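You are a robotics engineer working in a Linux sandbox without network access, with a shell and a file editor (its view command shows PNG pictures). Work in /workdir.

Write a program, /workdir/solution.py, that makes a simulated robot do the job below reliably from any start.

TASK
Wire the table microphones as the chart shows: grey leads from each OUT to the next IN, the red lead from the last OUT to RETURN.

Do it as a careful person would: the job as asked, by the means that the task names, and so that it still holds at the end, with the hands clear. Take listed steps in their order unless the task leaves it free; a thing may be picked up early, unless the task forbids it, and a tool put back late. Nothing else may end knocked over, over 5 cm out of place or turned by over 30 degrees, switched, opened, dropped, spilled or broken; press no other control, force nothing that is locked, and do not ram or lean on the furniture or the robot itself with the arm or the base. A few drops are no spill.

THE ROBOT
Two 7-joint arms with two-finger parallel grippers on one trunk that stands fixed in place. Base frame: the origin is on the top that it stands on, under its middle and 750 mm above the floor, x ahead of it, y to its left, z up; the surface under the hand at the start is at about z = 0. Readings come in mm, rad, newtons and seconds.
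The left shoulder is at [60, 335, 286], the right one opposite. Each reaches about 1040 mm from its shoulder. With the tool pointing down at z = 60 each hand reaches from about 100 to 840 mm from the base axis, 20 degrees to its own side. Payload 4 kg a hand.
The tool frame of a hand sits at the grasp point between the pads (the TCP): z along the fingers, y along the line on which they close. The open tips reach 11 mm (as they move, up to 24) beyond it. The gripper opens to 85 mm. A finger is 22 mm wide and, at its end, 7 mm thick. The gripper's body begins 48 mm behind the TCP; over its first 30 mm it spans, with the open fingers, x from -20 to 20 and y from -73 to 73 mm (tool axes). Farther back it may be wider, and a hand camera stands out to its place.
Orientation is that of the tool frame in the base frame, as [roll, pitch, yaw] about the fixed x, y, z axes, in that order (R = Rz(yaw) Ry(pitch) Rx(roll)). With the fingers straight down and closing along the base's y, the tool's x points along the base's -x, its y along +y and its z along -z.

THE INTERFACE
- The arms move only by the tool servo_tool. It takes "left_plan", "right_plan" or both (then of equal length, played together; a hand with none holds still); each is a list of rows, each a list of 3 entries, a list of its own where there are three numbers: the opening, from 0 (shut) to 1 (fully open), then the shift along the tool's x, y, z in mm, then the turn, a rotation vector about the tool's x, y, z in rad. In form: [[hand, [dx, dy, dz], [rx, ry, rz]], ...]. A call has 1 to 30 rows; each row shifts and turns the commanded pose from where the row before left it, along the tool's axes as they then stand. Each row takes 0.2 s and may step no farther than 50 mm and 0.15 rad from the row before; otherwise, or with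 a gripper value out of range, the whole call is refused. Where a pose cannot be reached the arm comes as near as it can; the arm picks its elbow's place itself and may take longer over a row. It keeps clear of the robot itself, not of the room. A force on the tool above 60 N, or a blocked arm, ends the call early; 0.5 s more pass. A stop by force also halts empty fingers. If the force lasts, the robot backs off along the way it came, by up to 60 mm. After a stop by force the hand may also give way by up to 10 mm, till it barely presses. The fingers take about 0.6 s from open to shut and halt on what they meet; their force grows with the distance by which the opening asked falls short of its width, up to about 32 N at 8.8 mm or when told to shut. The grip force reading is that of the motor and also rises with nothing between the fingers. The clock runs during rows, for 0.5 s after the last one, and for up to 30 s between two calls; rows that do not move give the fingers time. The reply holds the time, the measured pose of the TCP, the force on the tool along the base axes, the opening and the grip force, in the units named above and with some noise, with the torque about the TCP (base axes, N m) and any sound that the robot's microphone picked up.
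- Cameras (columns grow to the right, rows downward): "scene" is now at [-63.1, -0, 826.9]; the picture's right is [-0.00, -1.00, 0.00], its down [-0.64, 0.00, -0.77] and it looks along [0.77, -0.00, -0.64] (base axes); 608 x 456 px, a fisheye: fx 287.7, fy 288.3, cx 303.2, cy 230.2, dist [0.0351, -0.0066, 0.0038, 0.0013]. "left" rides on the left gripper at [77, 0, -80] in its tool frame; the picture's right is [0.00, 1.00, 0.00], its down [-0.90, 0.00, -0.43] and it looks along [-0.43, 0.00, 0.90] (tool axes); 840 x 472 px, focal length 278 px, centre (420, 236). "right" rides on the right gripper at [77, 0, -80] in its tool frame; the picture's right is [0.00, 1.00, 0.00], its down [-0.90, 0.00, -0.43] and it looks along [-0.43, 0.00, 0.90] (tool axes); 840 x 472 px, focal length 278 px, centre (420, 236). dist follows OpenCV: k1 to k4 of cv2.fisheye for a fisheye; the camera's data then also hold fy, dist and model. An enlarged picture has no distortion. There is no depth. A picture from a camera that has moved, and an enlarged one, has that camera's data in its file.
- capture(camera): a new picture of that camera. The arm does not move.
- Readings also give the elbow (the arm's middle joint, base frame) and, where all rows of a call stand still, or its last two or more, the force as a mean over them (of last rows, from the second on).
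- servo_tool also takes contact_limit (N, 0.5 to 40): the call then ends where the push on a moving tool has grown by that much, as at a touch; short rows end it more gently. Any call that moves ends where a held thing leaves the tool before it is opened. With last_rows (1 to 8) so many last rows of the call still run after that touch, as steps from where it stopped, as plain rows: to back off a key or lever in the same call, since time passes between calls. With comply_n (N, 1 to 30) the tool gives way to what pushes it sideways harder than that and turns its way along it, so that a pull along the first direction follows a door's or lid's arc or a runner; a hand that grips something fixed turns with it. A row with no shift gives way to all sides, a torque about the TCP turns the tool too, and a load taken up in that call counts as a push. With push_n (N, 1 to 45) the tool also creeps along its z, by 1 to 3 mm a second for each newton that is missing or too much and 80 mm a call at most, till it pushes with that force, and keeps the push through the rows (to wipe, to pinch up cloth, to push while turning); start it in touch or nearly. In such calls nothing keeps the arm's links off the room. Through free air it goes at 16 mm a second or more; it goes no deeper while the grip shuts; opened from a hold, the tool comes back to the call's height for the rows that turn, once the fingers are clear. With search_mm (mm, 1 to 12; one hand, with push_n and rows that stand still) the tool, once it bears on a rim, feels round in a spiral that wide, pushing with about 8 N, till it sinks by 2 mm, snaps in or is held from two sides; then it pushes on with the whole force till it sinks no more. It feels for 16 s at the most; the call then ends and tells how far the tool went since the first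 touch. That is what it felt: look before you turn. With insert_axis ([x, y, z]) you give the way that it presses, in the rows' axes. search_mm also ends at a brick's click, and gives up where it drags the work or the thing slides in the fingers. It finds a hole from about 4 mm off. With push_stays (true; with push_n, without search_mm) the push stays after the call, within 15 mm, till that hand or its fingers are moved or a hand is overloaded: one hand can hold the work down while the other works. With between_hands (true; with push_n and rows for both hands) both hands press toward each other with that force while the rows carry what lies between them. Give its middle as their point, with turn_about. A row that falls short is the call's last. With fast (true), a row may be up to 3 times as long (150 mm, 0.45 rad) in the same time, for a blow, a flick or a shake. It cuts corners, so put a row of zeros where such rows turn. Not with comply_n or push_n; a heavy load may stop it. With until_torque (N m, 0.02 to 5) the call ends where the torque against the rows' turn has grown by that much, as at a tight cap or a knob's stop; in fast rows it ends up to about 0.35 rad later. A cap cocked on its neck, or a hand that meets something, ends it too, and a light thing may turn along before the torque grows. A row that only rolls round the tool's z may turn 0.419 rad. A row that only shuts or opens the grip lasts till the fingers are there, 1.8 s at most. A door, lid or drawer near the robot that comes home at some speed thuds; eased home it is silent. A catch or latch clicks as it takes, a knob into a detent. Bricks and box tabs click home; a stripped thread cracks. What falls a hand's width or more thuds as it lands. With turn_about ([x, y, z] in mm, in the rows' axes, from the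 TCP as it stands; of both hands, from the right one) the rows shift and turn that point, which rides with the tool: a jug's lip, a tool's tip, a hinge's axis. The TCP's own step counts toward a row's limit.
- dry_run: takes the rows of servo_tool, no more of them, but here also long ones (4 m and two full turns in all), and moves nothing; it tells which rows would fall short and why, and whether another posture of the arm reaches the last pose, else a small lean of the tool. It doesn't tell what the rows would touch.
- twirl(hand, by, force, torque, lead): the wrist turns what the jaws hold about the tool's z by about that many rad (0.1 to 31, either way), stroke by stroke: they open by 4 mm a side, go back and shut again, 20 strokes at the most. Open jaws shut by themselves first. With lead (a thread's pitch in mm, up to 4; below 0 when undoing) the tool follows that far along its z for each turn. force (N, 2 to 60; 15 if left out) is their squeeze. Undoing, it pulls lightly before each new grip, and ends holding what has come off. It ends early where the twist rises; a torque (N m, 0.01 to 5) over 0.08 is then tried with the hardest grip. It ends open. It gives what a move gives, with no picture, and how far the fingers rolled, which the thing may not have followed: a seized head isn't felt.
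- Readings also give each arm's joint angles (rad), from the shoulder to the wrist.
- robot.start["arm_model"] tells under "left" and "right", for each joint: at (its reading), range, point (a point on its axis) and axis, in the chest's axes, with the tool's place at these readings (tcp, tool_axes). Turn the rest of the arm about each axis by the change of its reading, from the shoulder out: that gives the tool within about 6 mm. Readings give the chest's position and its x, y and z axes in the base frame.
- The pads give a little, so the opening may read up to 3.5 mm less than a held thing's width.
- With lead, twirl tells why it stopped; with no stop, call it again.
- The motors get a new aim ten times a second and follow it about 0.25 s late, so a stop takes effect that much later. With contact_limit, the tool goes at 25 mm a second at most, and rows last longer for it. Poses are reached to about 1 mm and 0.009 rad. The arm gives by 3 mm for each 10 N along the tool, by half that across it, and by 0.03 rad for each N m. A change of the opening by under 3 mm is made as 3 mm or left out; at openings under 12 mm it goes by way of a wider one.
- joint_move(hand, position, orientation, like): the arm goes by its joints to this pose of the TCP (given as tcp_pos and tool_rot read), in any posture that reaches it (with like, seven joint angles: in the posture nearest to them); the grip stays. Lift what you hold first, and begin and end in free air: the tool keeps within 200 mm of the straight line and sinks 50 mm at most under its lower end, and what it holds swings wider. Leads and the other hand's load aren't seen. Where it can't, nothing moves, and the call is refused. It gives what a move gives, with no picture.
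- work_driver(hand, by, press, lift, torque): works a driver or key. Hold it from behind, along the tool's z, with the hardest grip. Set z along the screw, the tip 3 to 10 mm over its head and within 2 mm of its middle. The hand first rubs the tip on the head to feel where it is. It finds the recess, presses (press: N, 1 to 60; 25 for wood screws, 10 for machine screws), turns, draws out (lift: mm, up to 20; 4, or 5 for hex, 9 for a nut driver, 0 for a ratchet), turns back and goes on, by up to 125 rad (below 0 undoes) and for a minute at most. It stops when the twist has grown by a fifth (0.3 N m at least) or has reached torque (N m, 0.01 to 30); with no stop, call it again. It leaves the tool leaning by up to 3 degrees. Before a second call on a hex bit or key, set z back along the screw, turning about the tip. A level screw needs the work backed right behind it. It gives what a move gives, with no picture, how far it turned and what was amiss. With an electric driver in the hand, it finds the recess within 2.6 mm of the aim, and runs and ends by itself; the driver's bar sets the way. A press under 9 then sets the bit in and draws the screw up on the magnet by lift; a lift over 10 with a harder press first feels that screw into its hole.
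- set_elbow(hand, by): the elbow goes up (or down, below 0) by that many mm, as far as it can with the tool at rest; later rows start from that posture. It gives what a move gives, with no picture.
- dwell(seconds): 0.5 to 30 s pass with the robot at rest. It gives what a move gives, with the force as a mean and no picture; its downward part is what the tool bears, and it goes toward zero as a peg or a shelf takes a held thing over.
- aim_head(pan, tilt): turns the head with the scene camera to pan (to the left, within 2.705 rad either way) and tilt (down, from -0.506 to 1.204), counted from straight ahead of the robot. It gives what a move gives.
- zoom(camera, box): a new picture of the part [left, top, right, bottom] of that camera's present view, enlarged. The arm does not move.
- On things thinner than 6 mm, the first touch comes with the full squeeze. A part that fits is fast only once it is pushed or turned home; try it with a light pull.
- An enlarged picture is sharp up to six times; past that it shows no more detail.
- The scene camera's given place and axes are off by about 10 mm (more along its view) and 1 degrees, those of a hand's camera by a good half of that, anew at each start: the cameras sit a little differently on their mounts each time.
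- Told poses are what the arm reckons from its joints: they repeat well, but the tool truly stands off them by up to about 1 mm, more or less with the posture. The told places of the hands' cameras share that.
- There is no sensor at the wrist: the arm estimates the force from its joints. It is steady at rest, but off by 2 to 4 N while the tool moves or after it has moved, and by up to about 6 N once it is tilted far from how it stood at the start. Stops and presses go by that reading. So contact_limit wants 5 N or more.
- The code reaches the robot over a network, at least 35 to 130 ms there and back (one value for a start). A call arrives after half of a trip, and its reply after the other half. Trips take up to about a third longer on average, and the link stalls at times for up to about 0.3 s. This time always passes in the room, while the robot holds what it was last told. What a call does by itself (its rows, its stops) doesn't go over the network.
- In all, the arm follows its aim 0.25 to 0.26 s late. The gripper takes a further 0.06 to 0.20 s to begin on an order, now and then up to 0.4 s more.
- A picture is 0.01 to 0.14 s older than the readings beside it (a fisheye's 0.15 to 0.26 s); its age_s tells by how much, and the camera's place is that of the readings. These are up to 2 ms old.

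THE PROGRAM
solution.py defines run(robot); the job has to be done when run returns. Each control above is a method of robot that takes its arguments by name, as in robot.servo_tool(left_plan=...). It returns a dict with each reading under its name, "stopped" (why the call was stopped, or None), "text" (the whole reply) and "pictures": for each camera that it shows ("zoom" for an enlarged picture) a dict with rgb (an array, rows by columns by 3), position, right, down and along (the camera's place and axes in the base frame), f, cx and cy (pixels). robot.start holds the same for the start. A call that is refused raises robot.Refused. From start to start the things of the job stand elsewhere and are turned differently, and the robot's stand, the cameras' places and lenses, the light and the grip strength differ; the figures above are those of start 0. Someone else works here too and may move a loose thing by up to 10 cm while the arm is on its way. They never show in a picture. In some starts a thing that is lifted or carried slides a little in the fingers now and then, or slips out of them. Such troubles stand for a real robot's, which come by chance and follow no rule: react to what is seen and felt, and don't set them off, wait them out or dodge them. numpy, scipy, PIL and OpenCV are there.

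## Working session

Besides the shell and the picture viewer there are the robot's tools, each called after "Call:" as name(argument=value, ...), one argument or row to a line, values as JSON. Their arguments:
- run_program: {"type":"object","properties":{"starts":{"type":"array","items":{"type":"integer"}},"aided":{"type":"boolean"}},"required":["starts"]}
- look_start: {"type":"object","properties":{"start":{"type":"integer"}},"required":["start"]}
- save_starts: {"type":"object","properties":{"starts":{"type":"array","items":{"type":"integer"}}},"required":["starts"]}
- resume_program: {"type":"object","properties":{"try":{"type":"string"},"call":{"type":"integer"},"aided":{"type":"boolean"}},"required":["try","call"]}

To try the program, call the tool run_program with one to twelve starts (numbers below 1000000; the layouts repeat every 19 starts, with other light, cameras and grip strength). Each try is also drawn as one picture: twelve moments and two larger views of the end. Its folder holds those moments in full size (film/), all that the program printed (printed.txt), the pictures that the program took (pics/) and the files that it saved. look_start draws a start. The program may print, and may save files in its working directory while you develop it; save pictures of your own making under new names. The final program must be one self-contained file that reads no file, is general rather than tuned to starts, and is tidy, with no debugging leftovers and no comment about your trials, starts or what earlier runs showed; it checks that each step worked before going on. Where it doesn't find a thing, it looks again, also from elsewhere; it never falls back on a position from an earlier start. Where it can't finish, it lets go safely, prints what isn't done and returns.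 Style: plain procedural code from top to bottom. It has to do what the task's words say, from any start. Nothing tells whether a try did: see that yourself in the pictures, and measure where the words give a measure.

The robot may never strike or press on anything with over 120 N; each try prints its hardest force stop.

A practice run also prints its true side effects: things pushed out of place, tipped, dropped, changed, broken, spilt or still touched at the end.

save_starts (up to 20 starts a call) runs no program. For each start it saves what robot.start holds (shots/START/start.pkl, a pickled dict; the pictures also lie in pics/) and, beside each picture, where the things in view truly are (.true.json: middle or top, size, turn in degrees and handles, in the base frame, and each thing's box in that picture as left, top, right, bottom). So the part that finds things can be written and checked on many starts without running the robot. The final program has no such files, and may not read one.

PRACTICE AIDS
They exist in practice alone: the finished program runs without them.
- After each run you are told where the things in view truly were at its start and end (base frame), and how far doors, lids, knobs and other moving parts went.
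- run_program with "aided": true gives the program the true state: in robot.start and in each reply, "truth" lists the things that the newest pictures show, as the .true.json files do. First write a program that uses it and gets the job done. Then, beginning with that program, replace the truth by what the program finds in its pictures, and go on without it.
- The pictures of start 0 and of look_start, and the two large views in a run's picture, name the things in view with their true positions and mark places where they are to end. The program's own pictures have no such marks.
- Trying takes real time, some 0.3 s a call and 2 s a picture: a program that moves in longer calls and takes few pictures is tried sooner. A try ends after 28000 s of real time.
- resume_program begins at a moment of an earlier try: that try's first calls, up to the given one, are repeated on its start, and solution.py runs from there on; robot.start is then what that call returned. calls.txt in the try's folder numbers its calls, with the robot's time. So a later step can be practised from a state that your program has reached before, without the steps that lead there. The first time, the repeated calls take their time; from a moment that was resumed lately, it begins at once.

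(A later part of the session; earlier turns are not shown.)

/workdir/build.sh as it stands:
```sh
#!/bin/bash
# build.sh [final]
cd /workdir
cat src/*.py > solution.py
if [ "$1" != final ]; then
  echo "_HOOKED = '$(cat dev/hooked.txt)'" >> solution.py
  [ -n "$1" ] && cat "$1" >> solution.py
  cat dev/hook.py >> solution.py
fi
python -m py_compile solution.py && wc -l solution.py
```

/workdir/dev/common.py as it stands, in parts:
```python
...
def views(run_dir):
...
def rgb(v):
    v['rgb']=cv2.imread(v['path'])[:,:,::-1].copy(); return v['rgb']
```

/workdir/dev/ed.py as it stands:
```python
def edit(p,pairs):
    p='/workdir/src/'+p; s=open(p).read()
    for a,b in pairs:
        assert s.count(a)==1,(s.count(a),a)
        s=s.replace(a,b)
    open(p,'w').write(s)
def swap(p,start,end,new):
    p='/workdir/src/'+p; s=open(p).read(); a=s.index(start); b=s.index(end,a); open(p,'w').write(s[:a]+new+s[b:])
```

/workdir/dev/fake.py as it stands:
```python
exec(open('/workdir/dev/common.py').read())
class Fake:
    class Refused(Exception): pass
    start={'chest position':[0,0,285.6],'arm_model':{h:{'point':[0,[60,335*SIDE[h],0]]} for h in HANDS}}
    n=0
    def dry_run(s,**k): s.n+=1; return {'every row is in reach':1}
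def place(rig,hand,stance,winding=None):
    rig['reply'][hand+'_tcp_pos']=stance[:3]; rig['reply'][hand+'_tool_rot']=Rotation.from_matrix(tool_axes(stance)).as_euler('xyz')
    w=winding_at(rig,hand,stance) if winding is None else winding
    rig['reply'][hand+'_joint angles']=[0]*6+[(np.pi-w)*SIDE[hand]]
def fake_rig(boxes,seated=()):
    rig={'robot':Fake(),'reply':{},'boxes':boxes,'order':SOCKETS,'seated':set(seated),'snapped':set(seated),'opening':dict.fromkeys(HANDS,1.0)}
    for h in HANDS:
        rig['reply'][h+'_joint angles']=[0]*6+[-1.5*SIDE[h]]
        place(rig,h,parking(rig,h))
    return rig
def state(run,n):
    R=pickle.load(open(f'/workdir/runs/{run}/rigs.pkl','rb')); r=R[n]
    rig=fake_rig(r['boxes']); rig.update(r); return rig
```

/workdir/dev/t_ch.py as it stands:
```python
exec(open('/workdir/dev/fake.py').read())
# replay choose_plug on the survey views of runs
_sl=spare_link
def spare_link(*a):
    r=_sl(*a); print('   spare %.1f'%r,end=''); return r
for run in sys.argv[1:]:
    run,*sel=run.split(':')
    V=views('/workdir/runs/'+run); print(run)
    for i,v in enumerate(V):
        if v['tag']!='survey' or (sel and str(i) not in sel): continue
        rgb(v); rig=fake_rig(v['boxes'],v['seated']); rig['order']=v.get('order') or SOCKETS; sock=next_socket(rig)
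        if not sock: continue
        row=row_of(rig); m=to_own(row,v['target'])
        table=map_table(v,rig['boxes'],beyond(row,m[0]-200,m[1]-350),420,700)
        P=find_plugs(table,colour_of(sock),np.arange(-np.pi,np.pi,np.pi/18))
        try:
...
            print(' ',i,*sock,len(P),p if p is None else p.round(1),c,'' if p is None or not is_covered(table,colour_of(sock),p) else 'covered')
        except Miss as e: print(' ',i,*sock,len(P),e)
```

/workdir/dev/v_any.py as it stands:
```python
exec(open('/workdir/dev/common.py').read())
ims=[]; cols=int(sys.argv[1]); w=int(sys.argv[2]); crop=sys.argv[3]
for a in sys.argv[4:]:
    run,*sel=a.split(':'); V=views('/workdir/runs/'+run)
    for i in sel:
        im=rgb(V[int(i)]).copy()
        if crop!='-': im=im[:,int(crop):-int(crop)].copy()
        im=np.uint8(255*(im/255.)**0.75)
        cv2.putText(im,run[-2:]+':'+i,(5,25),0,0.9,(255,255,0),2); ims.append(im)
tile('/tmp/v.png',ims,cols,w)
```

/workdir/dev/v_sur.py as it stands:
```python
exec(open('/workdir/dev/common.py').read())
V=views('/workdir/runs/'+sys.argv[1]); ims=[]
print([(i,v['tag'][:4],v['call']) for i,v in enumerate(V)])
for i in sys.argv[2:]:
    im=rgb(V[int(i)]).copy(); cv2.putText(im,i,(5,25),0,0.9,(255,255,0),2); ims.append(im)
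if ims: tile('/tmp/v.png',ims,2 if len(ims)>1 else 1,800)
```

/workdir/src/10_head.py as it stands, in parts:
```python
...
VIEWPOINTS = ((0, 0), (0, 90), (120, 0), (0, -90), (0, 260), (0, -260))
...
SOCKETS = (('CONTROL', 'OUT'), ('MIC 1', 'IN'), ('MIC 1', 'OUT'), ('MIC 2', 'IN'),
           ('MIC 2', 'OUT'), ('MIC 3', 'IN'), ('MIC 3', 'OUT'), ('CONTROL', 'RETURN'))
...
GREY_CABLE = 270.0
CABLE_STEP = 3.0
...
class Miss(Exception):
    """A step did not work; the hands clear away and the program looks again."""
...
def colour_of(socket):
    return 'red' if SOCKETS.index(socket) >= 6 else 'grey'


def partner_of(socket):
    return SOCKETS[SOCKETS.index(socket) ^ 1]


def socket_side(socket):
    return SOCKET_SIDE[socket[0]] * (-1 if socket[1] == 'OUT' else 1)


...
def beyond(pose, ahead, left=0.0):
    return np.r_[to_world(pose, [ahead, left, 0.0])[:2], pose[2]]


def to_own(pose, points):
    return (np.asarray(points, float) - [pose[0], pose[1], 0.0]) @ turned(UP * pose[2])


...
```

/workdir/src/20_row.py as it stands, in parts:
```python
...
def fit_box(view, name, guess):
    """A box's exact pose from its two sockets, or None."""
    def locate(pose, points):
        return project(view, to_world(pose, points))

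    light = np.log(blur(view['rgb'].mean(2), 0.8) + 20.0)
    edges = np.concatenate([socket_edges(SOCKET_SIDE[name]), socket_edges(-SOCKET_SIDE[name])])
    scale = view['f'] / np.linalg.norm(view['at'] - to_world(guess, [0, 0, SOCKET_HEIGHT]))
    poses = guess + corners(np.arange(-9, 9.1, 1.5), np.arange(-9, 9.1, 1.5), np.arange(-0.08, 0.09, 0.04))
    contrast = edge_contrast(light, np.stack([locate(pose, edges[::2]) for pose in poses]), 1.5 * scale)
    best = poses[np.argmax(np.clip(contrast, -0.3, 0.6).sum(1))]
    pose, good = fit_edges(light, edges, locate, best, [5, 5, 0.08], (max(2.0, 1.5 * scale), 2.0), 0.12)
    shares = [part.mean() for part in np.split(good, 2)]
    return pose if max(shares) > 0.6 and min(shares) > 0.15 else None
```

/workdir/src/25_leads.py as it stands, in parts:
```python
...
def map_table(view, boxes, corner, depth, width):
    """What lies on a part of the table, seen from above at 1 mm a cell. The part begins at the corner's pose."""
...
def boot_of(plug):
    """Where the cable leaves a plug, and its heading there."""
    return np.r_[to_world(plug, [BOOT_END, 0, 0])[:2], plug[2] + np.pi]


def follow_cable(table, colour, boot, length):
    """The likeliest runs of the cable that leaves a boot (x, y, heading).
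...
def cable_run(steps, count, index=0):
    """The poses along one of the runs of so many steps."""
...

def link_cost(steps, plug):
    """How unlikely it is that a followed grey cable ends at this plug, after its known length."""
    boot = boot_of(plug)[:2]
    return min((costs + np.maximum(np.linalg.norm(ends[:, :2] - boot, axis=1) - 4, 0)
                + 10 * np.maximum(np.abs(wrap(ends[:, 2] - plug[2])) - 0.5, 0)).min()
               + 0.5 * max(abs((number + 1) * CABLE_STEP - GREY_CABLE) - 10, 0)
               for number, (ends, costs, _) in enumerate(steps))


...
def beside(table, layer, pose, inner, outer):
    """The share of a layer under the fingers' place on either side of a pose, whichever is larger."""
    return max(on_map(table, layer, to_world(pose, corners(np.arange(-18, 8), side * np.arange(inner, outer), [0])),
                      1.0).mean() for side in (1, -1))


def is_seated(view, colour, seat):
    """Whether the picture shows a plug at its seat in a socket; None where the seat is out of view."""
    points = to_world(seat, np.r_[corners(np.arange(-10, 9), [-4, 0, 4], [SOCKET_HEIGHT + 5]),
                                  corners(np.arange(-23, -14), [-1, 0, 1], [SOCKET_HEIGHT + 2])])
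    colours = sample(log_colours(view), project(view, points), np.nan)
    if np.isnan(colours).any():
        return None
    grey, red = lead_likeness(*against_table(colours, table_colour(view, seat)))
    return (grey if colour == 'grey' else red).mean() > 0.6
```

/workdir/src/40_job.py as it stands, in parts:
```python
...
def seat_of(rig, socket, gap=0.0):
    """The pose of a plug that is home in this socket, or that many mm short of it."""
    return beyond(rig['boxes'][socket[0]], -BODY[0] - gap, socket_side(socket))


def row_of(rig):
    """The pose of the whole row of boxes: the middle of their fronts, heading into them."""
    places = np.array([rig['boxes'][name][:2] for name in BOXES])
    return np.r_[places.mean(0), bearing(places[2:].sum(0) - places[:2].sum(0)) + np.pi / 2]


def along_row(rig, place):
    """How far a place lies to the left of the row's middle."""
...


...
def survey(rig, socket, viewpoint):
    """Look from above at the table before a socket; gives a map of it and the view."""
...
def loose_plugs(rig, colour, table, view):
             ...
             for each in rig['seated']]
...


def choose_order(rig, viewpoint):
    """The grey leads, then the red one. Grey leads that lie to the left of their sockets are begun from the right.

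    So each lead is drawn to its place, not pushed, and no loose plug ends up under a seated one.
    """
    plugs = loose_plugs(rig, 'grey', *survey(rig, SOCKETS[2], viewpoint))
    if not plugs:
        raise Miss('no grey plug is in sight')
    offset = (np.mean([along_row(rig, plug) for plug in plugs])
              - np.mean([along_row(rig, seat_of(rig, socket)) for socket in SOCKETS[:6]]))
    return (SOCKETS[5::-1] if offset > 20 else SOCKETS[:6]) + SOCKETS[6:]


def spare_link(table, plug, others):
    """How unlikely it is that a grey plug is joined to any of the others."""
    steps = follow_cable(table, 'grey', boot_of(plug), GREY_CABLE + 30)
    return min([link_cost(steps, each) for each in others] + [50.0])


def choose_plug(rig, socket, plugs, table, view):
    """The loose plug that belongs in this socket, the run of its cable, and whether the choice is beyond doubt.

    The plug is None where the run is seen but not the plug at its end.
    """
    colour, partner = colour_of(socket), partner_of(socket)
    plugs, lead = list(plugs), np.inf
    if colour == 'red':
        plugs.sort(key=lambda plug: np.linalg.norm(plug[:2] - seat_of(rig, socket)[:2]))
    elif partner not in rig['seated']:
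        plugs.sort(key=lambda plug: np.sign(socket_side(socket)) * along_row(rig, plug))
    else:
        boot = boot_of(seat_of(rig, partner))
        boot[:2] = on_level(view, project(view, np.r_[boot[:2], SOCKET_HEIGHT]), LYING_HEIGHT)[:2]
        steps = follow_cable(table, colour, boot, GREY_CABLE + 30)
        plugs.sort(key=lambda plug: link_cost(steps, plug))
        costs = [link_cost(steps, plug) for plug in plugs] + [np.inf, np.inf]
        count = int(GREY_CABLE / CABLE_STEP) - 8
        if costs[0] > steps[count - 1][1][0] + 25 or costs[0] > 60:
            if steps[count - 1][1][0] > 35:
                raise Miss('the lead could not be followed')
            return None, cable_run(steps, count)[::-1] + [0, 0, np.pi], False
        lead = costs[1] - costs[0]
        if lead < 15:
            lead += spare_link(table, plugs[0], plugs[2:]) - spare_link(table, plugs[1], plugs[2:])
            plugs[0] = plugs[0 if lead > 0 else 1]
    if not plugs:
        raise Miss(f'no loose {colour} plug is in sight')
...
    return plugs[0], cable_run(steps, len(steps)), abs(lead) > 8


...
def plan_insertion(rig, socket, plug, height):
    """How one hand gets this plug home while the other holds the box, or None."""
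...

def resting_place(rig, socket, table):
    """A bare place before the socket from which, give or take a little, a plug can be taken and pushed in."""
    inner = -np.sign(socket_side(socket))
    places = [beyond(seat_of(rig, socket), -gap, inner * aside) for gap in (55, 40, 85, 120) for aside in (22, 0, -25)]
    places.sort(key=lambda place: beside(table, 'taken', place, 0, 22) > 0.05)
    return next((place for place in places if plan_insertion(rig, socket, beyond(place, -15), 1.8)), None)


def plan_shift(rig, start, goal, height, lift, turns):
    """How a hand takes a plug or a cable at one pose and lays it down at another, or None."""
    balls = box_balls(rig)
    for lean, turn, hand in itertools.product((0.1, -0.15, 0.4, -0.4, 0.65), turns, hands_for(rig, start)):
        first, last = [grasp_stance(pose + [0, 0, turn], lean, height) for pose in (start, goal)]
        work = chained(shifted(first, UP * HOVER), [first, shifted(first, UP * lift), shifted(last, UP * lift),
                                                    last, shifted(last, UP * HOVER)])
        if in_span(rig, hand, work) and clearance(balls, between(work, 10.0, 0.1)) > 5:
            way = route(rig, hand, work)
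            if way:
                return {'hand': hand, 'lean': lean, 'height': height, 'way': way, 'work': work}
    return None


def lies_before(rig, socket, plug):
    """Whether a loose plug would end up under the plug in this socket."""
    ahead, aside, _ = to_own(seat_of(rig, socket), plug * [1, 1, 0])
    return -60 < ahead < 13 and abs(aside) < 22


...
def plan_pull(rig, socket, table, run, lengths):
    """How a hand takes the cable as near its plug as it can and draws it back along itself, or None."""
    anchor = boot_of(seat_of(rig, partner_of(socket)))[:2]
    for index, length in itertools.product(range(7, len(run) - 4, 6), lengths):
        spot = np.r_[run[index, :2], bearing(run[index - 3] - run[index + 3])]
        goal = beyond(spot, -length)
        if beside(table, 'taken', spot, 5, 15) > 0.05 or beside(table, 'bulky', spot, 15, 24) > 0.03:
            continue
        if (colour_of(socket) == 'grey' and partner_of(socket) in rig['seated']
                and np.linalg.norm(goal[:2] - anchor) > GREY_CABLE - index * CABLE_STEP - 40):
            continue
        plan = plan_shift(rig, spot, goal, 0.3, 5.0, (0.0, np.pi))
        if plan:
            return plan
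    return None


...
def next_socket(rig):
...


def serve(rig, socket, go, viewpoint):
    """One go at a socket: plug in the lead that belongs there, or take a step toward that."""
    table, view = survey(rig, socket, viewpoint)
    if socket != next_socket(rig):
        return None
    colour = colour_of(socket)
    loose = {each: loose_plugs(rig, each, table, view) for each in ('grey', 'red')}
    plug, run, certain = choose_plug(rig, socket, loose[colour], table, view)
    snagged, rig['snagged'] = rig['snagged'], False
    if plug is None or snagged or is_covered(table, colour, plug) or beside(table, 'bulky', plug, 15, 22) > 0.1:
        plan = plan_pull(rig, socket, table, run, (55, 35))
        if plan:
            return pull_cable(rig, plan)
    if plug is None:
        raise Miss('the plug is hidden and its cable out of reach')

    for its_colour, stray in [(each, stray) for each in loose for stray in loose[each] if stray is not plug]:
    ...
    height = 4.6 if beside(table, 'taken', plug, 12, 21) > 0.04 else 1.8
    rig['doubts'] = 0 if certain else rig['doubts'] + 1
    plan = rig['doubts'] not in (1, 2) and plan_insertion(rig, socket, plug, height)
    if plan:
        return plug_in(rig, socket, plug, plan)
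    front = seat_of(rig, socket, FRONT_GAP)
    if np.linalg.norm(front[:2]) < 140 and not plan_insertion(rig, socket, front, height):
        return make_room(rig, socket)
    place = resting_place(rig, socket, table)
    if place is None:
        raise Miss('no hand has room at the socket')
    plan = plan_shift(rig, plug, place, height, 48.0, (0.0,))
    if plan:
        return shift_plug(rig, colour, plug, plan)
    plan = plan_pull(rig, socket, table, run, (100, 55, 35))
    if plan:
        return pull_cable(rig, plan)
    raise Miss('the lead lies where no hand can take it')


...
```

```bash
cd /workdir && cat > /tmp/e.py <<'E'
exec(open('dev/ed.py').read())
edit('20_row.py',[("min(shares) > 0.15","min(shares) > 0.08")])
swap('40_job.py','def choose_order(','def spare_link(','''def choose_order(rig, viewpoint):
    """The grey leads, then the red one. Grey leads that lie off their sockets are begun from the end they must go to.

    So each is drawn to its place, and no loose plug ends up under a seated one. Crossed leads may be hooked
    and would drag each other; they are begun from the other end.
    """
    table, view = survey(rig, SOCKETS[2], viewpoint)
    plugs = loose_plugs(rig, 'grey', table, view)
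    if not plugs:
        raise Miss('no grey plug is in sight')
    offset = (np.mean([along_row(rig, plug) for plug in plugs])
              - np.mean([along_row(rig, seat_of(rig, socket)) for socket in SOCKETS[:6]]))
    runs = [cable_of(table, 'grey', plug, 100)[:, :2] for plug in plugs]
    crossed = any(np.linalg.norm(one[:, None] - two, axis=-1).min() < 3 for one, two in itertools.combinations(runs, 2))
    return (SOCKETS[5::-1] if abs(offset) > 20 and (offset > 0) != crossed else SOCKETS[:6]) + SOCKETS[6:]


''')
edit('25_leads.py',[('''def link_cost(''','''def cable_of(table, colour, plug, length):
    steps = follow_cable(table, colour, boot_of(plug), length)
    return cable_run(steps, len(steps))


def link_cost(''')])
edit('40_job.py',[
("""    steps = follow_cable(table, colour, boot_of(plugs[0]), 260 if colour == 'red' else 140)
    return plugs[0], cable_run(steps, len(steps)), abs(lead) > 8
""",'''    return plugs[0], cable_of(table, colour, plugs[0], 260 if colour == 'red' else 140), abs(lead) > 8


def search(rig, socket, first):
    """Look from one viewpoint after another for a socket's lead; gives the map, the loose plugs and the choice."""
    for viewpoint in range(first, first + len(VIEWPOINTS)):
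        table, view = survey(rig, socket, viewpoint)
        if socket != next_socket(rig):
            raise Miss('a plug has come out of its socket')
        loose = {colour: loose_plugs(rig, colour, table, view) for colour in ('grey', 'red')}
        choice = choose_plug(rig, socket, loose[colour_of(socket)], table, view)
        if choice:
            return table, loose, choice
    raise Miss('the lead was not found')
'''),
("""    The plug is None where the run is seen but not the plug at its end.""","""    The plug is None where the run is seen but not the plug at its end. Gives None where neither is seen."""),
("""            if steps[count - 1][1][0] > 35:
                raise Miss('the lead could not be followed')
""","""            if steps[count - 1][1][0] > 35:
                return None
"""),
("""        raise Miss(f'no loose {colour} plug is in sight')
    return plugs[0]""","""        return None
    return plugs[0]"""),
("""    table, view = survey(rig, socket, viewpoint)
    if socket != next_socket(rig):
        return None
    colour = colour_of(socket)
    loose = {each: loose_plugs(rig, each, table, view) for each in ('grey', 'red')}
    plug, run, certain = choose_plug(rig, socket, loose[colour], table, view)
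""","""    colour = colour_of(socket)
    table, loose, (plug, run, certain) = search(rig, socket, viewpoint)
"""),
("""    place = resting_place(rig, socket, table)
    if place is None:
        raise Miss('no hand has room at the socket')
    plan = plan_shift(rig, plug, place, height, 48.0, (0.0,))
    if plan:""","""    plan = plan_fetching(rig, socket, table, plug, height)
    if plan:"""),
("""    anchor = boot_of(seat_of(rig, partner_of(socket)))[:2]
    for index""","""    for index"""),
("""        if (colour_of(socket) == 'grey' and partner_of(socket) in rig['seated']
                and np.linalg.norm(goal[:2] - anchor) > GREY_CABLE - index * CABLE_STEP - 40):
            continue
        plan = plan_shift(rig, spot, goal, 0.3, 5.0, (0.0, np.pi))
""","""        plan = has_slack(rig, socket, goal, index * CABLE_STEP) and plan_shift(rig, spot, goal, 0.3, 5.0, (0.0, np.pi))
"""),
('''def lies_before(''','''def has_slack(rig, socket, place, behind):
    """Whether the point of this socket's cable that is so far behind its plug can be brought to a place."""
    partner = partner_of(socket)
    return (colour_of(socket) == 'red' or partner not in rig['seated']
            or np.linalg.norm((place - boot_of(seat_of(rig, partner)))[:2]) < GREY_CABLE - behind - 40)


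def plan_fetching(rig, socket, table, plug, height):
    """How a hand lays the plug at a place from which, give or take a little, it can be taken and pushed in, or None."""
    seat, inner = seat_of(rig, socket), -np.sign(socket_side(socket))
    places = [beyond(seat, -gap, inner * aside) for gap in (55, 40, 85, 120) for aside in (22, 0, -25)]
    places += [beyond(seat, -gap, inner * aside) for aside in (80, 140) for gap in (110, 160)]
    for place in sorted(places, key=lambda place: beside(table, 'taken', place, 0, 22) > 0.05):
        plan = has_slack(rig, socket, boot_of(place), 0) and plan_shift(rig, plug, place, height, 48.0, (0.0,))
        if plan and plan_insertion(rig, socket, beyond(place, -15), 1.8):
            return plan
    return None


def lies_before('''),
])
swap('40_job.py','def resting_place(','def plan_shift(','')
E
python /tmp/e.py && sed -i 's/resting_place/plan_fetching/' dev/hooked.txt && sed -i "s/p,r,c=choose_plug(rig,sock,loose_plugs(rig,colour_of(sock),table,v),table,v)/p,r,c=choose_plug(rig,sock,loose_plugs(rig,colour_of(sock),table,v),table,v) or (None,None,'nothing')/" dev/t_ch.py && ./build.sh && cat > dev/t_ord.py <<'E'
exec(open('/workdir/dev/fake.py').read())
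import time
for run in sys.argv[1:]:
    v=views('/workdir/runs/'+run)[0]; rgb(v); rig=fake_rig(v['boxes'])
    row=row_of(rig); m=to_own(row,v['target'])
    table=map_table(v,rig['boxes'],beyond(row,m[0]-200,m[1]-350),420,700)
    plugs=loose_plugs(rig,'grey',table,v)
    offset = (np.mean([along_row(rig, plug) for plug in plugs]) - np.mean([along_row(rig, seat_of(rig, socket)) for socket in SOCKETS[:6]]))
    runs = [cable_of(table, 'grey', plug, 100)[:, :2] for plug in plugs]
    print(run,len(plugs),round(offset),np.sort([np.linalg.norm(one[:, None] - two, axis=-1).min() for one, two in itertools.combinations(runs, 2)])[:3])
E
python dev/t_ord.py $(cd runs; ls -d 025* 023*)
cat > /tmp/t.py <<'E'
exec(open('/workdir/dev/fake.py').read())
import time
rig=state('025_start26',247); v=views('/workdir/runs/025_start26')[43]; rgb(v); rig['boxes']=v['boxes']
row=row_of(rig); m=to_own(row,v['target'])
table=map_table(v,rig['boxes'],beyond(row,m[0]-200,m[1]-350),420,700)
t=time.time(); p=plan_fetching(rig,SOCKETS[6],table,np.array([126.5,180.3,-1.71]),1.8); print(time.time()-t,p and (p['hand'],p['lean'],p['work'][4]),rig['robot'].n)
E
python /tmp/t.py
```

```text
1383 solution.py
023_start10 6 43 [ 0.66 48.98 72.43]
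023_start13 6 102 [15.91 72.31 76.62]
023_start15 5 62 [ 0.25 65.94 82.93]
023_start16 6 80 [ 0.46 62.91 63.56]
023_start17 5 73 [39.82 68.09 76.21]
023_start2 5 109 [27.41 73.53 76.87]
025_start12 6 60 [21.97 48.09 76.85]
025_start18 6 66 [62.14 69.85 76.32]
025_start24 6 41 [65.19 69.82 73.25]
025_start26 6 78 [49.18 71.33 74.  ]
025_start32 6 81 [16.26 66.5  73.71]
025_start35 6 87 [ 0.22 58.14 62.64]
1.446258306503296 ('left', -0.4, array([120.44,  -6.65,  27.27,  -1.66,  -0.4 ,   0.  ])) 4
```

Call:
run_program(
  starts=[26,35,20,22,23,27,28,33],
)

```text
start 26: the program ran to its end; ended at 477 s after 309 calls; force stops 0; side effects: none; picture: runs/026_start26/film.png
truly, at the start (base frame, mm): short grey lead middle [625.0, 68.0, 3.0]; grey plug middle [671.0, -9.0, 7.0], turned -179.0 degrees; grey plug middle [581.0, -10.0, 7.0], turned -179.0 degrees; short grey lead middle [415.0, 69.0, 3.0]; grey plug middle [451.0, -12.0, 7.0], turned 174.0 degrees; grey plug middle [362.0, -3.0, 7.0], turned 174.0 degrees; short grey lead middle [266.0, 154.0, 3.0]; grey plug middle [313.0, 78.0, 7.0], turned -178.0 degrees; grey plug middle [223.0, 75.0, 7.0], turned -178.0 degrees; long red lead middle [457.0, 254.0, 2.0]; red plug middle [751.0, 87.0, 7.0], turned 171.0 degrees; red plug middle [128.0, 181.0, 7.0], turned 171.0 degrees; wiring chart middle [408.0, -333.0, 133.0], turned 179.0 degrees; yellow table microphone middle [475.0, -138.0, 126.0], turned 180.0 degrees; green table microphone middle [314.0, -140.0, 126.0], turned -176.0 degrees; control unit middle [648.0, -118.0, 39.0], turned 179.0 degrees
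truly, at the end (base frame, mm): short grey lead middle [559.0, 35.0, 20.0]; grey plug middle [610.0, -40.0, 30.0], turned 179.0 degrees; grey plug middle [508.0, -43.0, 30.0], turned -180.0 degrees; short grey lead middle [389.0, 33.0, 21.0]; grey plug middle [442.0, -43.0, 30.0], turned -180.0 degrees; grey plug middle [340.0, -43.0, 30.0], turned -176.0 degrees; short grey lead middle [226.0, 19.0, 19.0]; grey plug middle [275.0, -48.0, 30.0], turned -175.0 degrees; grey plug middle [182.0, -68.0, 30.0], turned 175.0 degrees; long red lead middle [418.0, 107.0, 7.0]; red plug middle [690.0, -42.0, 30.0], turned 179.0 degrees; red plug middle [116.0, -62.0, 30.0], turned 175.0 degrees; wiring chart middle [408.0, -333.0, 133.0], turned 179.0 degrees; yellow table microphone middle [475.0, -138.0, 126.0], turned -180.0 degrees; green table microphone middle [315.0, -140.0, 126.0], turned -176.0 degrees
All eight plugs are in.
real 559 cpu 85

start 35: the program ran to its end; ended at 816 s after 505 calls; force stops 0; side effects: none; picture: runs/026_start35/film.png
truly, at the start (base frame, mm): short grey lead middle [571.0, 117.0, 3.0]; grey plug middle [633.0, 52.0, 7.0], turned -166.0 degrees; grey plug middle [545.0, 31.0, 7.0], turned -166.0 degrees; short grey lead middle [380.0, 91.0, 4.0]; grey plug middle [460.0, 62.0, 7.0], turned -141.0 degrees; grey plug middle [399.0, 0.0, 7.0], turned -141.0 degrees; short grey lead middle [306.0, 63.0, 4.0]; grey plug middle [337.0, -16.0, 7.0], turned 169.0 degrees; grey plug middle [248.0, -11.0, 7.0], turned 170.0 degrees; long red lead middle [523.0, 205.0, 2.0]; red plug middle [805.0, 18.0, 7.0], turned 168.0 degrees; red plug middle [190.0, 154.0, 7.0], turned 168.0 degrees; yellow table microphone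 middle [469.0, -132.0, 126.0], turned 172.0 degrees; green table microphone middle [303.0, -138.0, 126.0], turned 180.0 degrees; wiring chart middle [405.0, -337.0, 133.0], turned -179.0 degrees; control unit middle [664.0, -110.0, 39.0], turned -177.0 degrees
truly, at the end (base frame, mm): short grey lead middle [569.0, 37.0, 20.0]; grey plug middle [620.0, -36.0, 30.0], turned -177.0 degrees; grey plug middle [515.0, -43.0, 30.0], turned 172.0 degrees; short grey lead middle [415.0, 70.0, 11.0]; grey plug middle [450.0, -34.0, 30.0], turned 172.0 degrees; grey plug middle [309.0, 47.0, 8.0], turned 146.0 degrees; short grey lead middle [366.0, 87.0, 4.0]; grey plug middle [385.0, -9.0, 7.0], turned 162.0 degrees; grey plug middle [270.0, 51.0, 7.0], turned 135.0 degrees; long red lead middle [523.0, 205.0, 2.0]; red plug middle [805.0, 18.0, 7.0], turned 168.0 degrees; red plug middle [190.0, 154.0, 7.0], turned 168.0 degrees; wiring chart middle [405.0, -337.0, 133.0], turned -179.0 degrees; yellow table microphone middle [469.0, -132.0, 126.0], turned 172.0 degrees; green table microphone middle [302.0, -144.0, 126.0], turned 177.0 degrees
MIC 2 IN - the plug did not snap in
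MIC 2 IN - the plug did not snap in
MIC 2 IN - the plug did not snap in
MIC 2 IN - the plug did not snap in
MIC 2 IN - the plug did not snap in
MIC 2 IN - the plug did not snap in
MIC 2 IN - the plug did not snap in
MIC 2 IN - the plug did not snap in
MIC 2 IN - the plug did not snap in
MIC 2 IN - the plug did not snap in
MIC 2 IN - the plug did not snap in
Not plugged in: MIC 2 IN, MIC 2 OUT, MIC 3 IN, MIC 3 OUT, CONTROL RETURN
real 1038 cpu 124

start 20: the program ran to its end; ended at 469 s after 292 calls; force stops 0; side effects: none; picture: runs/026_start20/film.png
truly, at the start (base frame, mm): short grey lead middle [585.0, 112.0, 3.0]; grey plug middle [607.0, 26.0, 7.0], turned 164.0 degrees; grey plug middle [520.0, 50.0, 7.0], turned 164.0 degrees; short grey lead middle [409.0, 91.0, 3.0]; grey plug middle [451.0, 12.0, 7.0], turned 178.0 degrees; grey plug middle [361.0, 15.0, 7.0], turned 178.0 degrees; short grey lead middle [173.0, 113.0, 3.0]; grey plug middle [242.0, 56.0, 7.0], turned -159.0 degrees; grey plug middle [158.0, 25.0, 7.0], turned -159.0 degrees; long red lead middle [442.0, 249.0, 2.0]; red plug middle [766.0, 155.0, 7.0], turned -175.0 degrees; red plug middle [138.0, 102.0, 7.0], turned -175.0 degrees; yellow table microphone middle [480.0, -149.0, 126.0], turned -179.0 degrees; wiring chart middle [397.0, -339.0, 133.0], turned -180.0 degrees; green table microphone middle [307.0, -144.0, 126.0], turned -179.0 degrees; control unit middle [678.0, -145.0, 39.0], turned -165.0 degrees
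truly, at the end (base frame, mm): short grey lead middle [562.0, 8.0, 20.0]; grey plug middle [620.0, -81.0, 30.0], turned -165.0 degrees; grey plug middle [512.0, -55.0, 30.0], turned -179.0 degrees; short grey lead middle [391.0, 24.0, 21.0]; grey plug middle [446.0, -56.0, 30.0], turned -179.0 degrees; grey plug middle [337.0, -49.0, 30.0], turned -178.0 degrees; short grey lead middle [228.0, 23.0, 20.0]; grey plug middle [272.0, -51.0, 30.0], turned -178.0 degrees; grey plug middle [181.0, -57.0, 30.0], turned 174.0 degrees; long red lead middle [412.0, 109.0, 8.0]; red plug middle [697.0, -60.0, 30.0], turned -165.0 degrees; red plug middle [116.0, -50.0, 30.0], turned 174.0 degrees; wiring chart middle [397.0, -339.0, 133.0], turned -180.0 degrees; yellow table microphone middle [480.0, -149.0, 126.0], turned -179.0 degrees; green table microphone middle [307.0, -144.0, 126.0], turned -178.0 degrees
MIC 3 IN - the fingers did not get the cable
All eight plugs are in.
real 565 cpu 83

start 22: the program ran to its end; ended at 417 s after 267 calls; force stops 0; side effects: none; picture: runs/026_start22/film.png
truly, at the start (base frame, mm): short grey lead middle [646.0, 109.0, 3.0]; grey plug middle [638.0, 20.0, 7.0], turned 145.0 degrees; grey plug middle [565.0, 73.0, 7.0], turned 145.0 degrees; short grey lead middle [405.0, 99.0, 3.0]; grey plug middle [416.0, 10.0, 7.0], turned 157.0 degrees; grey plug middle [333.0, 46.0, 7.0], turned 157.0 degrees; short grey lead middle [198.0, 156.0, 3.0]; grey plug middle [275.0, 111.0, 7.0], turned -151.0 degrees; grey plug middle [197.0, 67.0, 7.0], turned -151.0 degrees; long red lead middle [417.0, 196.0, 2.0]; red plug middle [703.0, 16.0, 7.0], turned 169.0 degrees; red plug middle [85.0, 138.0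, 7.0], turned 169.0 degrees; yellow table microphone middle [489.0, -139.0, 126.0], turned -175.0 degrees; green table microphone middle [303.0, -138.0, 126.0], turned 177.0 degrees; wiring chart middle [410.0, -331.0, 133.0], turned -179.0 degrees; control unit middle [664.0, -130.0, 39.0], turned -180.0 degrees
truly, at the end (base frame, mm): short grey lead middle [568.0, 29.0, 21.0]; grey plug middle [624.0, -53.0, 30.0], turned -179.0 degrees; grey plug middle [514.0, -42.0, 30.0], turned -175.0 degrees; short grey lead middle [394.0, 30.0, 21.0]; grey plug middle [448.0, -48.0, 30.0], turned -175.0 degrees; grey plug middle [341.0, -46.0, 30.0], turned 178.0 degrees; short grey lead middle [231.0, 34.0, 20.0]; grey plug middle [275.0, -43.0, 30.0], turned 177.0 degrees; grey plug middle [177.0, -43.0, 30.0], turned 174.0 degrees; long red lead middle [416.0, 114.0, 7.0]; red plug middle [704.0, -53.0, 30.0], turned -180.0 degrees; red plug middle [111.0, -36.0, 30.0], turned 174.0 degrees; wiring chart middle [410.0, -331.0, 133.0], turned -179.0 degrees; yellow table microphone middle [490.0, -139.0, 126.0], turned -175.0 degrees; green table microphone middle [304.0, -139.0, 126.0], turned 178.0 degrees
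All eight plugs are in.
real 490 cpu 69

start 23: the program ran to its end; ended at 724 s after 696 calls; force stops 0; side effects: none; picture: runs/026_start23/film.png
truly, at the start (base frame, mm): short grey lead middle [573.0, 80.0, 3.0]; grey plug middle [632.0, 13.0, 7.0], turned -169.0 degrees; grey plug middle [544.0, -4.0, 7.0], turned -169.0 degrees; short grey lead middle [460.0, 127.0, 3.0]; grey plug middle [466.0, 38.0, 7.0], turned 153.0 degrees; grey plug middle [385.0, 78.0, 7.0], turned 153.0 degrees; short grey lead middle [243.0, 161.0, 4.0]; grey plug middle [311.0, 102.0, 7.0], turned -160.0 degrees; grey plug middle [226.0, 73.0, 7.0], turned -161.0 degrees; long red lead middle [419.0, 162.0, 3.0]; red plug middle [737.0, 47.0, 7.0], turned -179.0 degrees; red plug middle [107.0, 34.0, 7.0], turned -179.0 degrees; wiring chart middle [400.0, -335.0, 133.0], turned 180.0 degrees; yellow table microphone middle [469.0, -147.0, 126.0], turned 178.0 degrees; green table microphone middle [289.0, -144.0, 126.0], turned 174.0 degrees; control unit middle [656.0, -122.0, 39.0], turned -178.0 degrees
truly, at the end (base frame, mm): short grey lead middle [558.0, 26.0, 21.0]; grey plug middle [613.0, -47.0, 30.0], turned -178.0 degrees; grey plug middle [506.0, -54.0, 30.0], turned 178.0 degrees; short grey lead middle [390.0, 22.0, 13.0]; grey plug middle [440.0, -52.0, 30.0], turned 178.0 degrees; grey plug middle [331.0, -52.0, 30.0], turned 175.0 degrees; short grey lead middle [230.0, 25.0, 16.0]; grey plug middle [265.0, -47.0, 30.0], turned 176.0 degrees; grey plug middle [179.0, -55.0, 30.0], turned 168.0 degrees; long red lead middle [419.0, 62.0, 11.0]; red plug middle [693.0, -44.0, 30.0], turned -178.0 degrees; red plug middle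 [114.0, -42.0, 30.0], turned 168.0 degrees; wiring chart middle [400.0, -335.0, 133.0], turned 180.0 degrees; yellow table microphone middle [469.0, -147.0, 126.0], turned 178.0 degrees; green table microphone middle [290.0, -143.0, 126.0], turned 175.0 degrees
MIC 2 IN - the plug did not snap in
MIC 2 IN - the plug did not snap in
MIC 1 OUT - the plug did not snap in
All eight plugs are in.
real 1022 cpu 117

start 27: the program ran to its end; ended at 516 s after 543 calls; force stops 0; side effects: none; picture: runs/026_start27/film.png
truly, at the start (base frame, mm): short grey lead middle [598.0, 90.0, 3.0]; grey plug middle [663.0, 28.0, 7.0], turned -164.0 degrees; grey plug middle [576.0, 4.0, 7.0], turned -164.0 degrees; short grey lead middle [374.0, 91.0, 3.0]; grey plug middle [448.0, 41.0, 7.0], turned -154.0 degrees; grey plug middle [367.0, 2.0, 7.0], turned -154.0 degrees; short grey lead middle [225.0, 84.0, 3.0]; grey plug middle [286.0, 18.0, 7.0], turned -167.0 degrees; grey plug middle [198.0, -2.0, 7.0], turned -167.0 degrees; long red lead middle [408.0, 187.0, 2.0]; red plug middle [738.0, 116.0, 7.0], turned -171.0 degrees; red plug middle [116.0, 19.0, 7.0], turned -171.0 degrees; yellow table microphone middle [475.0, -128.0, 126.0], turned 177.0 degrees; green table microphone middle [303.0, -138.0, 126.0], turned 180.0 degrees; wiring chart middle [400.0, -335.0, 133.0], turned 180.0 degrees; control unit middle [664.0, -138.0, 39.0], turned 174.0 degrees
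truly, at the end (base frame, mm): short grey lead middle [580.0, 29.0, 20.0]; grey plug middle [633.0, -57.0, 30.0], turned 174.0 degrees; grey plug middle [513.0, -36.0, 30.0], turned 177.0 degrees; short grey lead middle [391.0, 38.0, 18.0]; grey plug middle [447.0, -33.0, 30.0], turned 178.0 degrees; grey plug middle [336.0, -43.0, 29.0], turned -179.0 degrees; short grey lead middle [231.0, 28.0, 23.0]; grey plug middle [270.0, -44.0, 30.0], turned -180.0 degrees; grey plug middle [188.0, -55.0, 30.0], turned 173.0 degrees; long red lead middle [423.0, 100.0, 7.0]; red plug middle [712.0, -66.0, 30.0], turned 174.0 degrees; red plug middle [123.0, -46.0, 30.0], turned 173.0 degrees; wiring chart middle [400.0, -335.0, 133.0], turned 180.0 degrees; yellow table microphone middle [476.0, -128.0, 126.0], turned 177.0 degrees; green table microphone middle [303.0, -138.0, 126.0], turned -180.0 degrees
MIC 3 IN - the lead lies where no hand can take it
MIC 3 IN - the lead lies where no hand can take it
All eight plugs are in.
real 793 cpu 94

start 28: the program ran to its end; ended at 489 s after 311 calls; force stops 0; side effects: none; picture: runs/026_start28/film.png
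truly, at the start (base frame, mm): short grey lead middle [535.0, 68.0, 3.0]; grey plug middle [578.0, -11.0, 7.0], turned 179.0 degrees; grey plug middle [488.0, -9.0, 7.0], turned 179.0 degrees; short grey lead middle [363.0, 100.0, 3.0]; grey plug middle [438.0, 51.0, 7.0], turned -153.0 degrees; grey plug middle [357.0, 11.0, 7.0], turned -153.0 degrees; short grey lead middle [212.0, 77.0, 3.0]; grey plug middle [256.0, -1.0, 7.0], turned 179.0 degrees; grey plug middle [166.0, 0.0, 7.0], turned 180.0 degrees; long red lead middle [415.0, 138.0, 2.0]; red plug middle [714.0, -19.0, 7.0], turned 173.0 degrees; red plug middle [88.0, 53.0, 7.0], turned 173.0 degrees; yellow table microphone middle [470.0, -146.0, 126.0], turned 178.0 degrees; wiring chart middle [398.0, -331.0, 133.0], turned 179.0 degrees; green table microphone middle [309.0, -136.0, 126.0], turned -178.0 degrees; control unit middle [652.0, -134.0, 39.0], turned 179.0 degrees
truly, at the end (base frame, mm): short grey lead middle [562.0, 21.0, 21.0]; grey plug middle [613.0, -57.0, 30.0], turned 179.0 degrees; grey plug middle [506.0, -53.0, 30.0], turned 178.0 degrees; short grey lead middle [391.0, 30.0, 21.0]; grey plug middle [440.0, -51.0, 30.0], turned 178.0 degrees; grey plug middle [338.0, -41.0, 30.0], turned -178.0 degrees; short grey lead middle [230.0, 32.0, 20.0]; grey plug middle [272.0, -43.0, 30.0], turned -178.0 degrees; grey plug middle [189.0, -47.0, 30.0], turned 178.0 degrees; long red lead middle [414.0, 103.0, 7.0]; red plug middle [693.0, -58.0, 30.0], turned 179.0 degrees; red plug middle [123.0, -45.0, 30.0], turned 178.0 degrees; wiring chart middle [398.0, -331.0, 133.0], turned 179.0 degrees; yellow table microphone middle [470.0, -146.0, 126.0], turned 178.0 degrees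; green table microphone middle [309.0, -136.0, 126.0], turned -178.0 degrees
MIC 3 IN - the plug did not snap in
MIC 3 OUT - the plug did not snap in
All eight plugs are in.
real 584 cpu 73

start 33: the program ran to its end; ended at 416 s after 261 calls; force stops 0; side effects: none; picture: runs/026_start33/film.png
truly, at the start (base frame, mm): short grey lead middle [552.0, 80.0, 3.0]; grey plug middle [591.0, -1.0, 7.0], turned 175.0 degrees; grey plug middle [501.0, 7.0, 7.0], turned 175.0 degrees; short grey lead middle [399.0, 146.0, 3.0]; grey plug middle [448.0, 71.0, 7.0], turned -177.0 degrees; grey plug middle [358.0, 67.0, 7.0], turned -177.0 degrees; short grey lead middle [207.0, 98.0, 3.0]; grey plug middle [245.0, 20.0, 7.0], turned 179.0 degrees; grey plug middle [155.0, 22.0, 7.0], turned 179.0 degrees; long red lead middle [448.0, 248.0, 2.0]; red plug middle [768.0, 138.0, 7.0], turned -178.0 degrees; red plug middle [138.0, 114.0, 7.0], turned -178.0 degrees; wiring chart middle [400.0, -335.0, 133.0], turned 180.0 degrees; yellow table microphone middle [474.0, -139.0, 126.0], turned 179.0 degrees; green table microphone middle [298.0, -130.0, 126.0], turned 177.0 degrees; control unit middle [678.0, -119.0, 39.0], turned -173.0 degrees
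truly, at the end (base frame, mm): short grey lead middle [566.0, 29.0, 20.0]; grey plug middle [629.0, -48.0, 30.0], turned -173.0 degrees; grey plug middle [509.0, -45.0, 30.0], turned 179.0 degrees; short grey lead middle [393.0, 36.0, 21.0]; grey plug middle [443.0, -44.0, 30.0], turned 179.0 degrees; grey plug middle [336.0, -37.0, 30.0], turned 177.0 degrees; short grey lead middle [230.0, 35.0, 21.0]; grey plug middle [270.0, -34.0, 30.0], turned 177.0 degrees; grey plug middle [176.0, -51.0, 30.0], turned 174.0 degrees; long red lead middle [417.0, 116.0, 7.0]; red plug middle [708.0, -38.0, 30.0], turned -173.0 degrees; red plug middle [110.0, -43.0, 30.0], turned 173.0 degrees; wiring chart middle [400.0, -335.0, 133.0], turned 180.0 degrees; yellow table microphone middle [474.0, -139.0, 126.0], turned 179.0 degrees
All eight plugs are in.
real 485 cpu 70
```

```bash
cd /workdir && cat > dev/pushes.py <<'E'
import sys,re
# list the pushes of runs: view index, socket, lean, height, width, calls
for run in sys.argv[2:]:
    L=open(f'/workdir/runs/{run}/log.txt').read().split('\n'); view=None
    for i,l in enumerate(L):
        if 'inhand call' in l: view=l.split()[1]
        if '> push_home' in l:
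            j=next(k for k in range(i,len(L)) if '< push_home' in L[k]); ok='True' in L[j]
            if sys.argv[1]=='bad' and ok: continue
            rows=[x for x in L[i+1:j] if ' #' in x]
            pos=lambda x:[float(v) for v in re.search(r'\[([^\]]*)\]',x).group(1).split()]
            k=next(n for n,x in enumerate(rows) if 'contact_limit' in x); p0=pos(rows[k-1])
            txt=[]
            for x in rows[k:]:
                p=pos(x); m=re.search(r'in row (\d+)',x)
                txt.append('d%.1f z%.1f w%s r%s%s'%(((p[0]-p0[0])**2+(p[1]-p0[1])**2)**.5,p[2]-p0[2],re.search(r'w \[([^\]]*)',x).group(1),m.group(1) if m else '-',' snap' if 'sna' in x else ''))
            print(run[-2:]+':'+str(view),*l.split()[2:],'w',re.search(r'w \[([^\]]*)',rows[k-1]).group(1),'|',' | '.join(txt))
E
python dev/pushes.py bad 026_start35 026_start23 026_start28 025_start32
```

```text
35:26 left (MIC 2,IN) 0.25 2.29 w 15.1 | d13.9 z0.9 w14.8 r17 | d14.4 z0.6 w14.8 r12
35:31 left (MIC 2,IN) 0.25 2.79 w 14.8 | d10.3 z2.0 w14.8 r15 | d15.0 z1.6 w14.8 r14
35:36 left (MIC 2,IN) 0.25 5.09 w 15.1 | d7.8 z2.7 w15.1 r13 | d8.6 z3.3 w15.1 r12
35:41 left (MIC 2,IN) 0.25 4.49 w 15.1 | d11.1 z0.7 w15.1 r15 | d11.8 z1.4 w14.8 r13
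35:46 left (MIC 2,IN) 0.25 5.09 w 15.1 | d12.9 z1.0 w15.1 r16 | d24.7 z2.8 w14.8 r19
35:51 left (MIC 2,IN) 0.25 4.89 w 15.1 | d8.2 z1.6 w15.1 r14 | d9.2 z2.5 w15.1 r13
35:56 left (MIC 2,IN) 0.25 5.79 w 15.1 | d13.0 z0.4 w15.1 r17 | d14.5 z3.2 w15.1 r13
35:61 left (MIC 2,IN) 0.25 1.69 w 15.1 | d11.3 z1.3 w15.1 r16 | d15.7 z0.9 w15.1 r16
35:66 left (MIC 2,IN) 0.25 1.39 w 14.8 | d15.9 z1.1 w14.8 r19 | d16.2 z1.2 w15.1 r13
35:71 left (MIC 2,IN) 0.25 2.69 w 15.1 | d10.9 z1.6 w15.1 r16 | d15.4 z0.6 w14.8 r16
35:76 left (MIC 2,IN) 0.25 1.89 w 14.8 | d10.7 z2.1 w14.8 r15 | d16.0 z0.5 w15.1 r19
23:17 left (MIC 2,IN) 0.25 4.89 w 15.1 | d24.6 z-0.1 w15.1 r24 | d24.7 z-0.1 w15.1 r12
23:23 left (MIC 2,IN) 0.25 4.99 w 14.9 | d24.2 z-0.4 w14.9 r24 | d24.3 z-0.4 w14.9 r12
23:33 left (MIC 1,OUT) 0.25 1.79 w 14.9 | d17.9 z-1.7 w14.9 r19 | d19.7 z-2.1 w14.9 r14
28:30 left (MIC 3,IN) 0.25 2.19 w 15.2 | d9.4 z-0.5 w15.2 r14 | d26.6 z-2.7 w15.2 r-
28:40 left (MIC 3,OUT) 0.1 1.72 w 14.8 | d20.9 z-1.2 w15.2 r20 | d28.9 z-1.0 w15.2 r-
32:15 left (MIC 2,IN) 0.25 2.19 w 15.2 | d13.8 z-1.2 w14.8 r17 | d16.9 z-1.5 w14.8 r14
```

```bash
cd /workdir && python dev/v_any.py 5 360 200 026_start35:16:26:31:36:46:66:76 026_start23:17:23:28:33 026_start28:30:35:40:45; python dev/v_sur.py 026_start23 | cut -c1-900
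```

```text
[(0, 'surv', 11), (1, 'surv', 14), (2, 'pick', 29), (3, 'surv', 41), (4, 'meas', 46), (5, 'meas', 50), (6, 'pick', 52), (7, 'inha', 60), (8, 'surv', 72), (9, 'meas', 77), (10, 'meas', 81), (11, 'pick', 83), (12, 'inha', 88), (13, 'surv', 100), (14, 'meas', 105), (15, 'meas', 109), (16, 'pick', 111), (17, 'inha', 116), (18, 'surv', 133), (19, 'surv', 144), (20, 'meas', 149), (21, 'meas', 153), (22, 'pick', 155), (23, 'inha', 160), (24, 'surv', 174), (25, 'meas', 179), (26, 'meas', 183), (27, 'pick', 185), (28, 'inha', 190), (29, 'surv', 203), (30, 'meas', 208), (31, 'meas', 212), (32, 'pick', 214), (33, 'inha', 223), (34, 'surv', 237), (35, 'meas', 242), (36, 'meas', 246), (37, 'pick', 248), (38, 'inha', 253), (39, 'surv', 263), (40, 'meas', 268), (41, 'meas', 272), (42, 'pick', 274), (43, 'inha', 279), (44, 'surv', 290), (45, 'meas', 295), (46, 'meas', 299), (47, 'pick', 301), (48, 'inha
```

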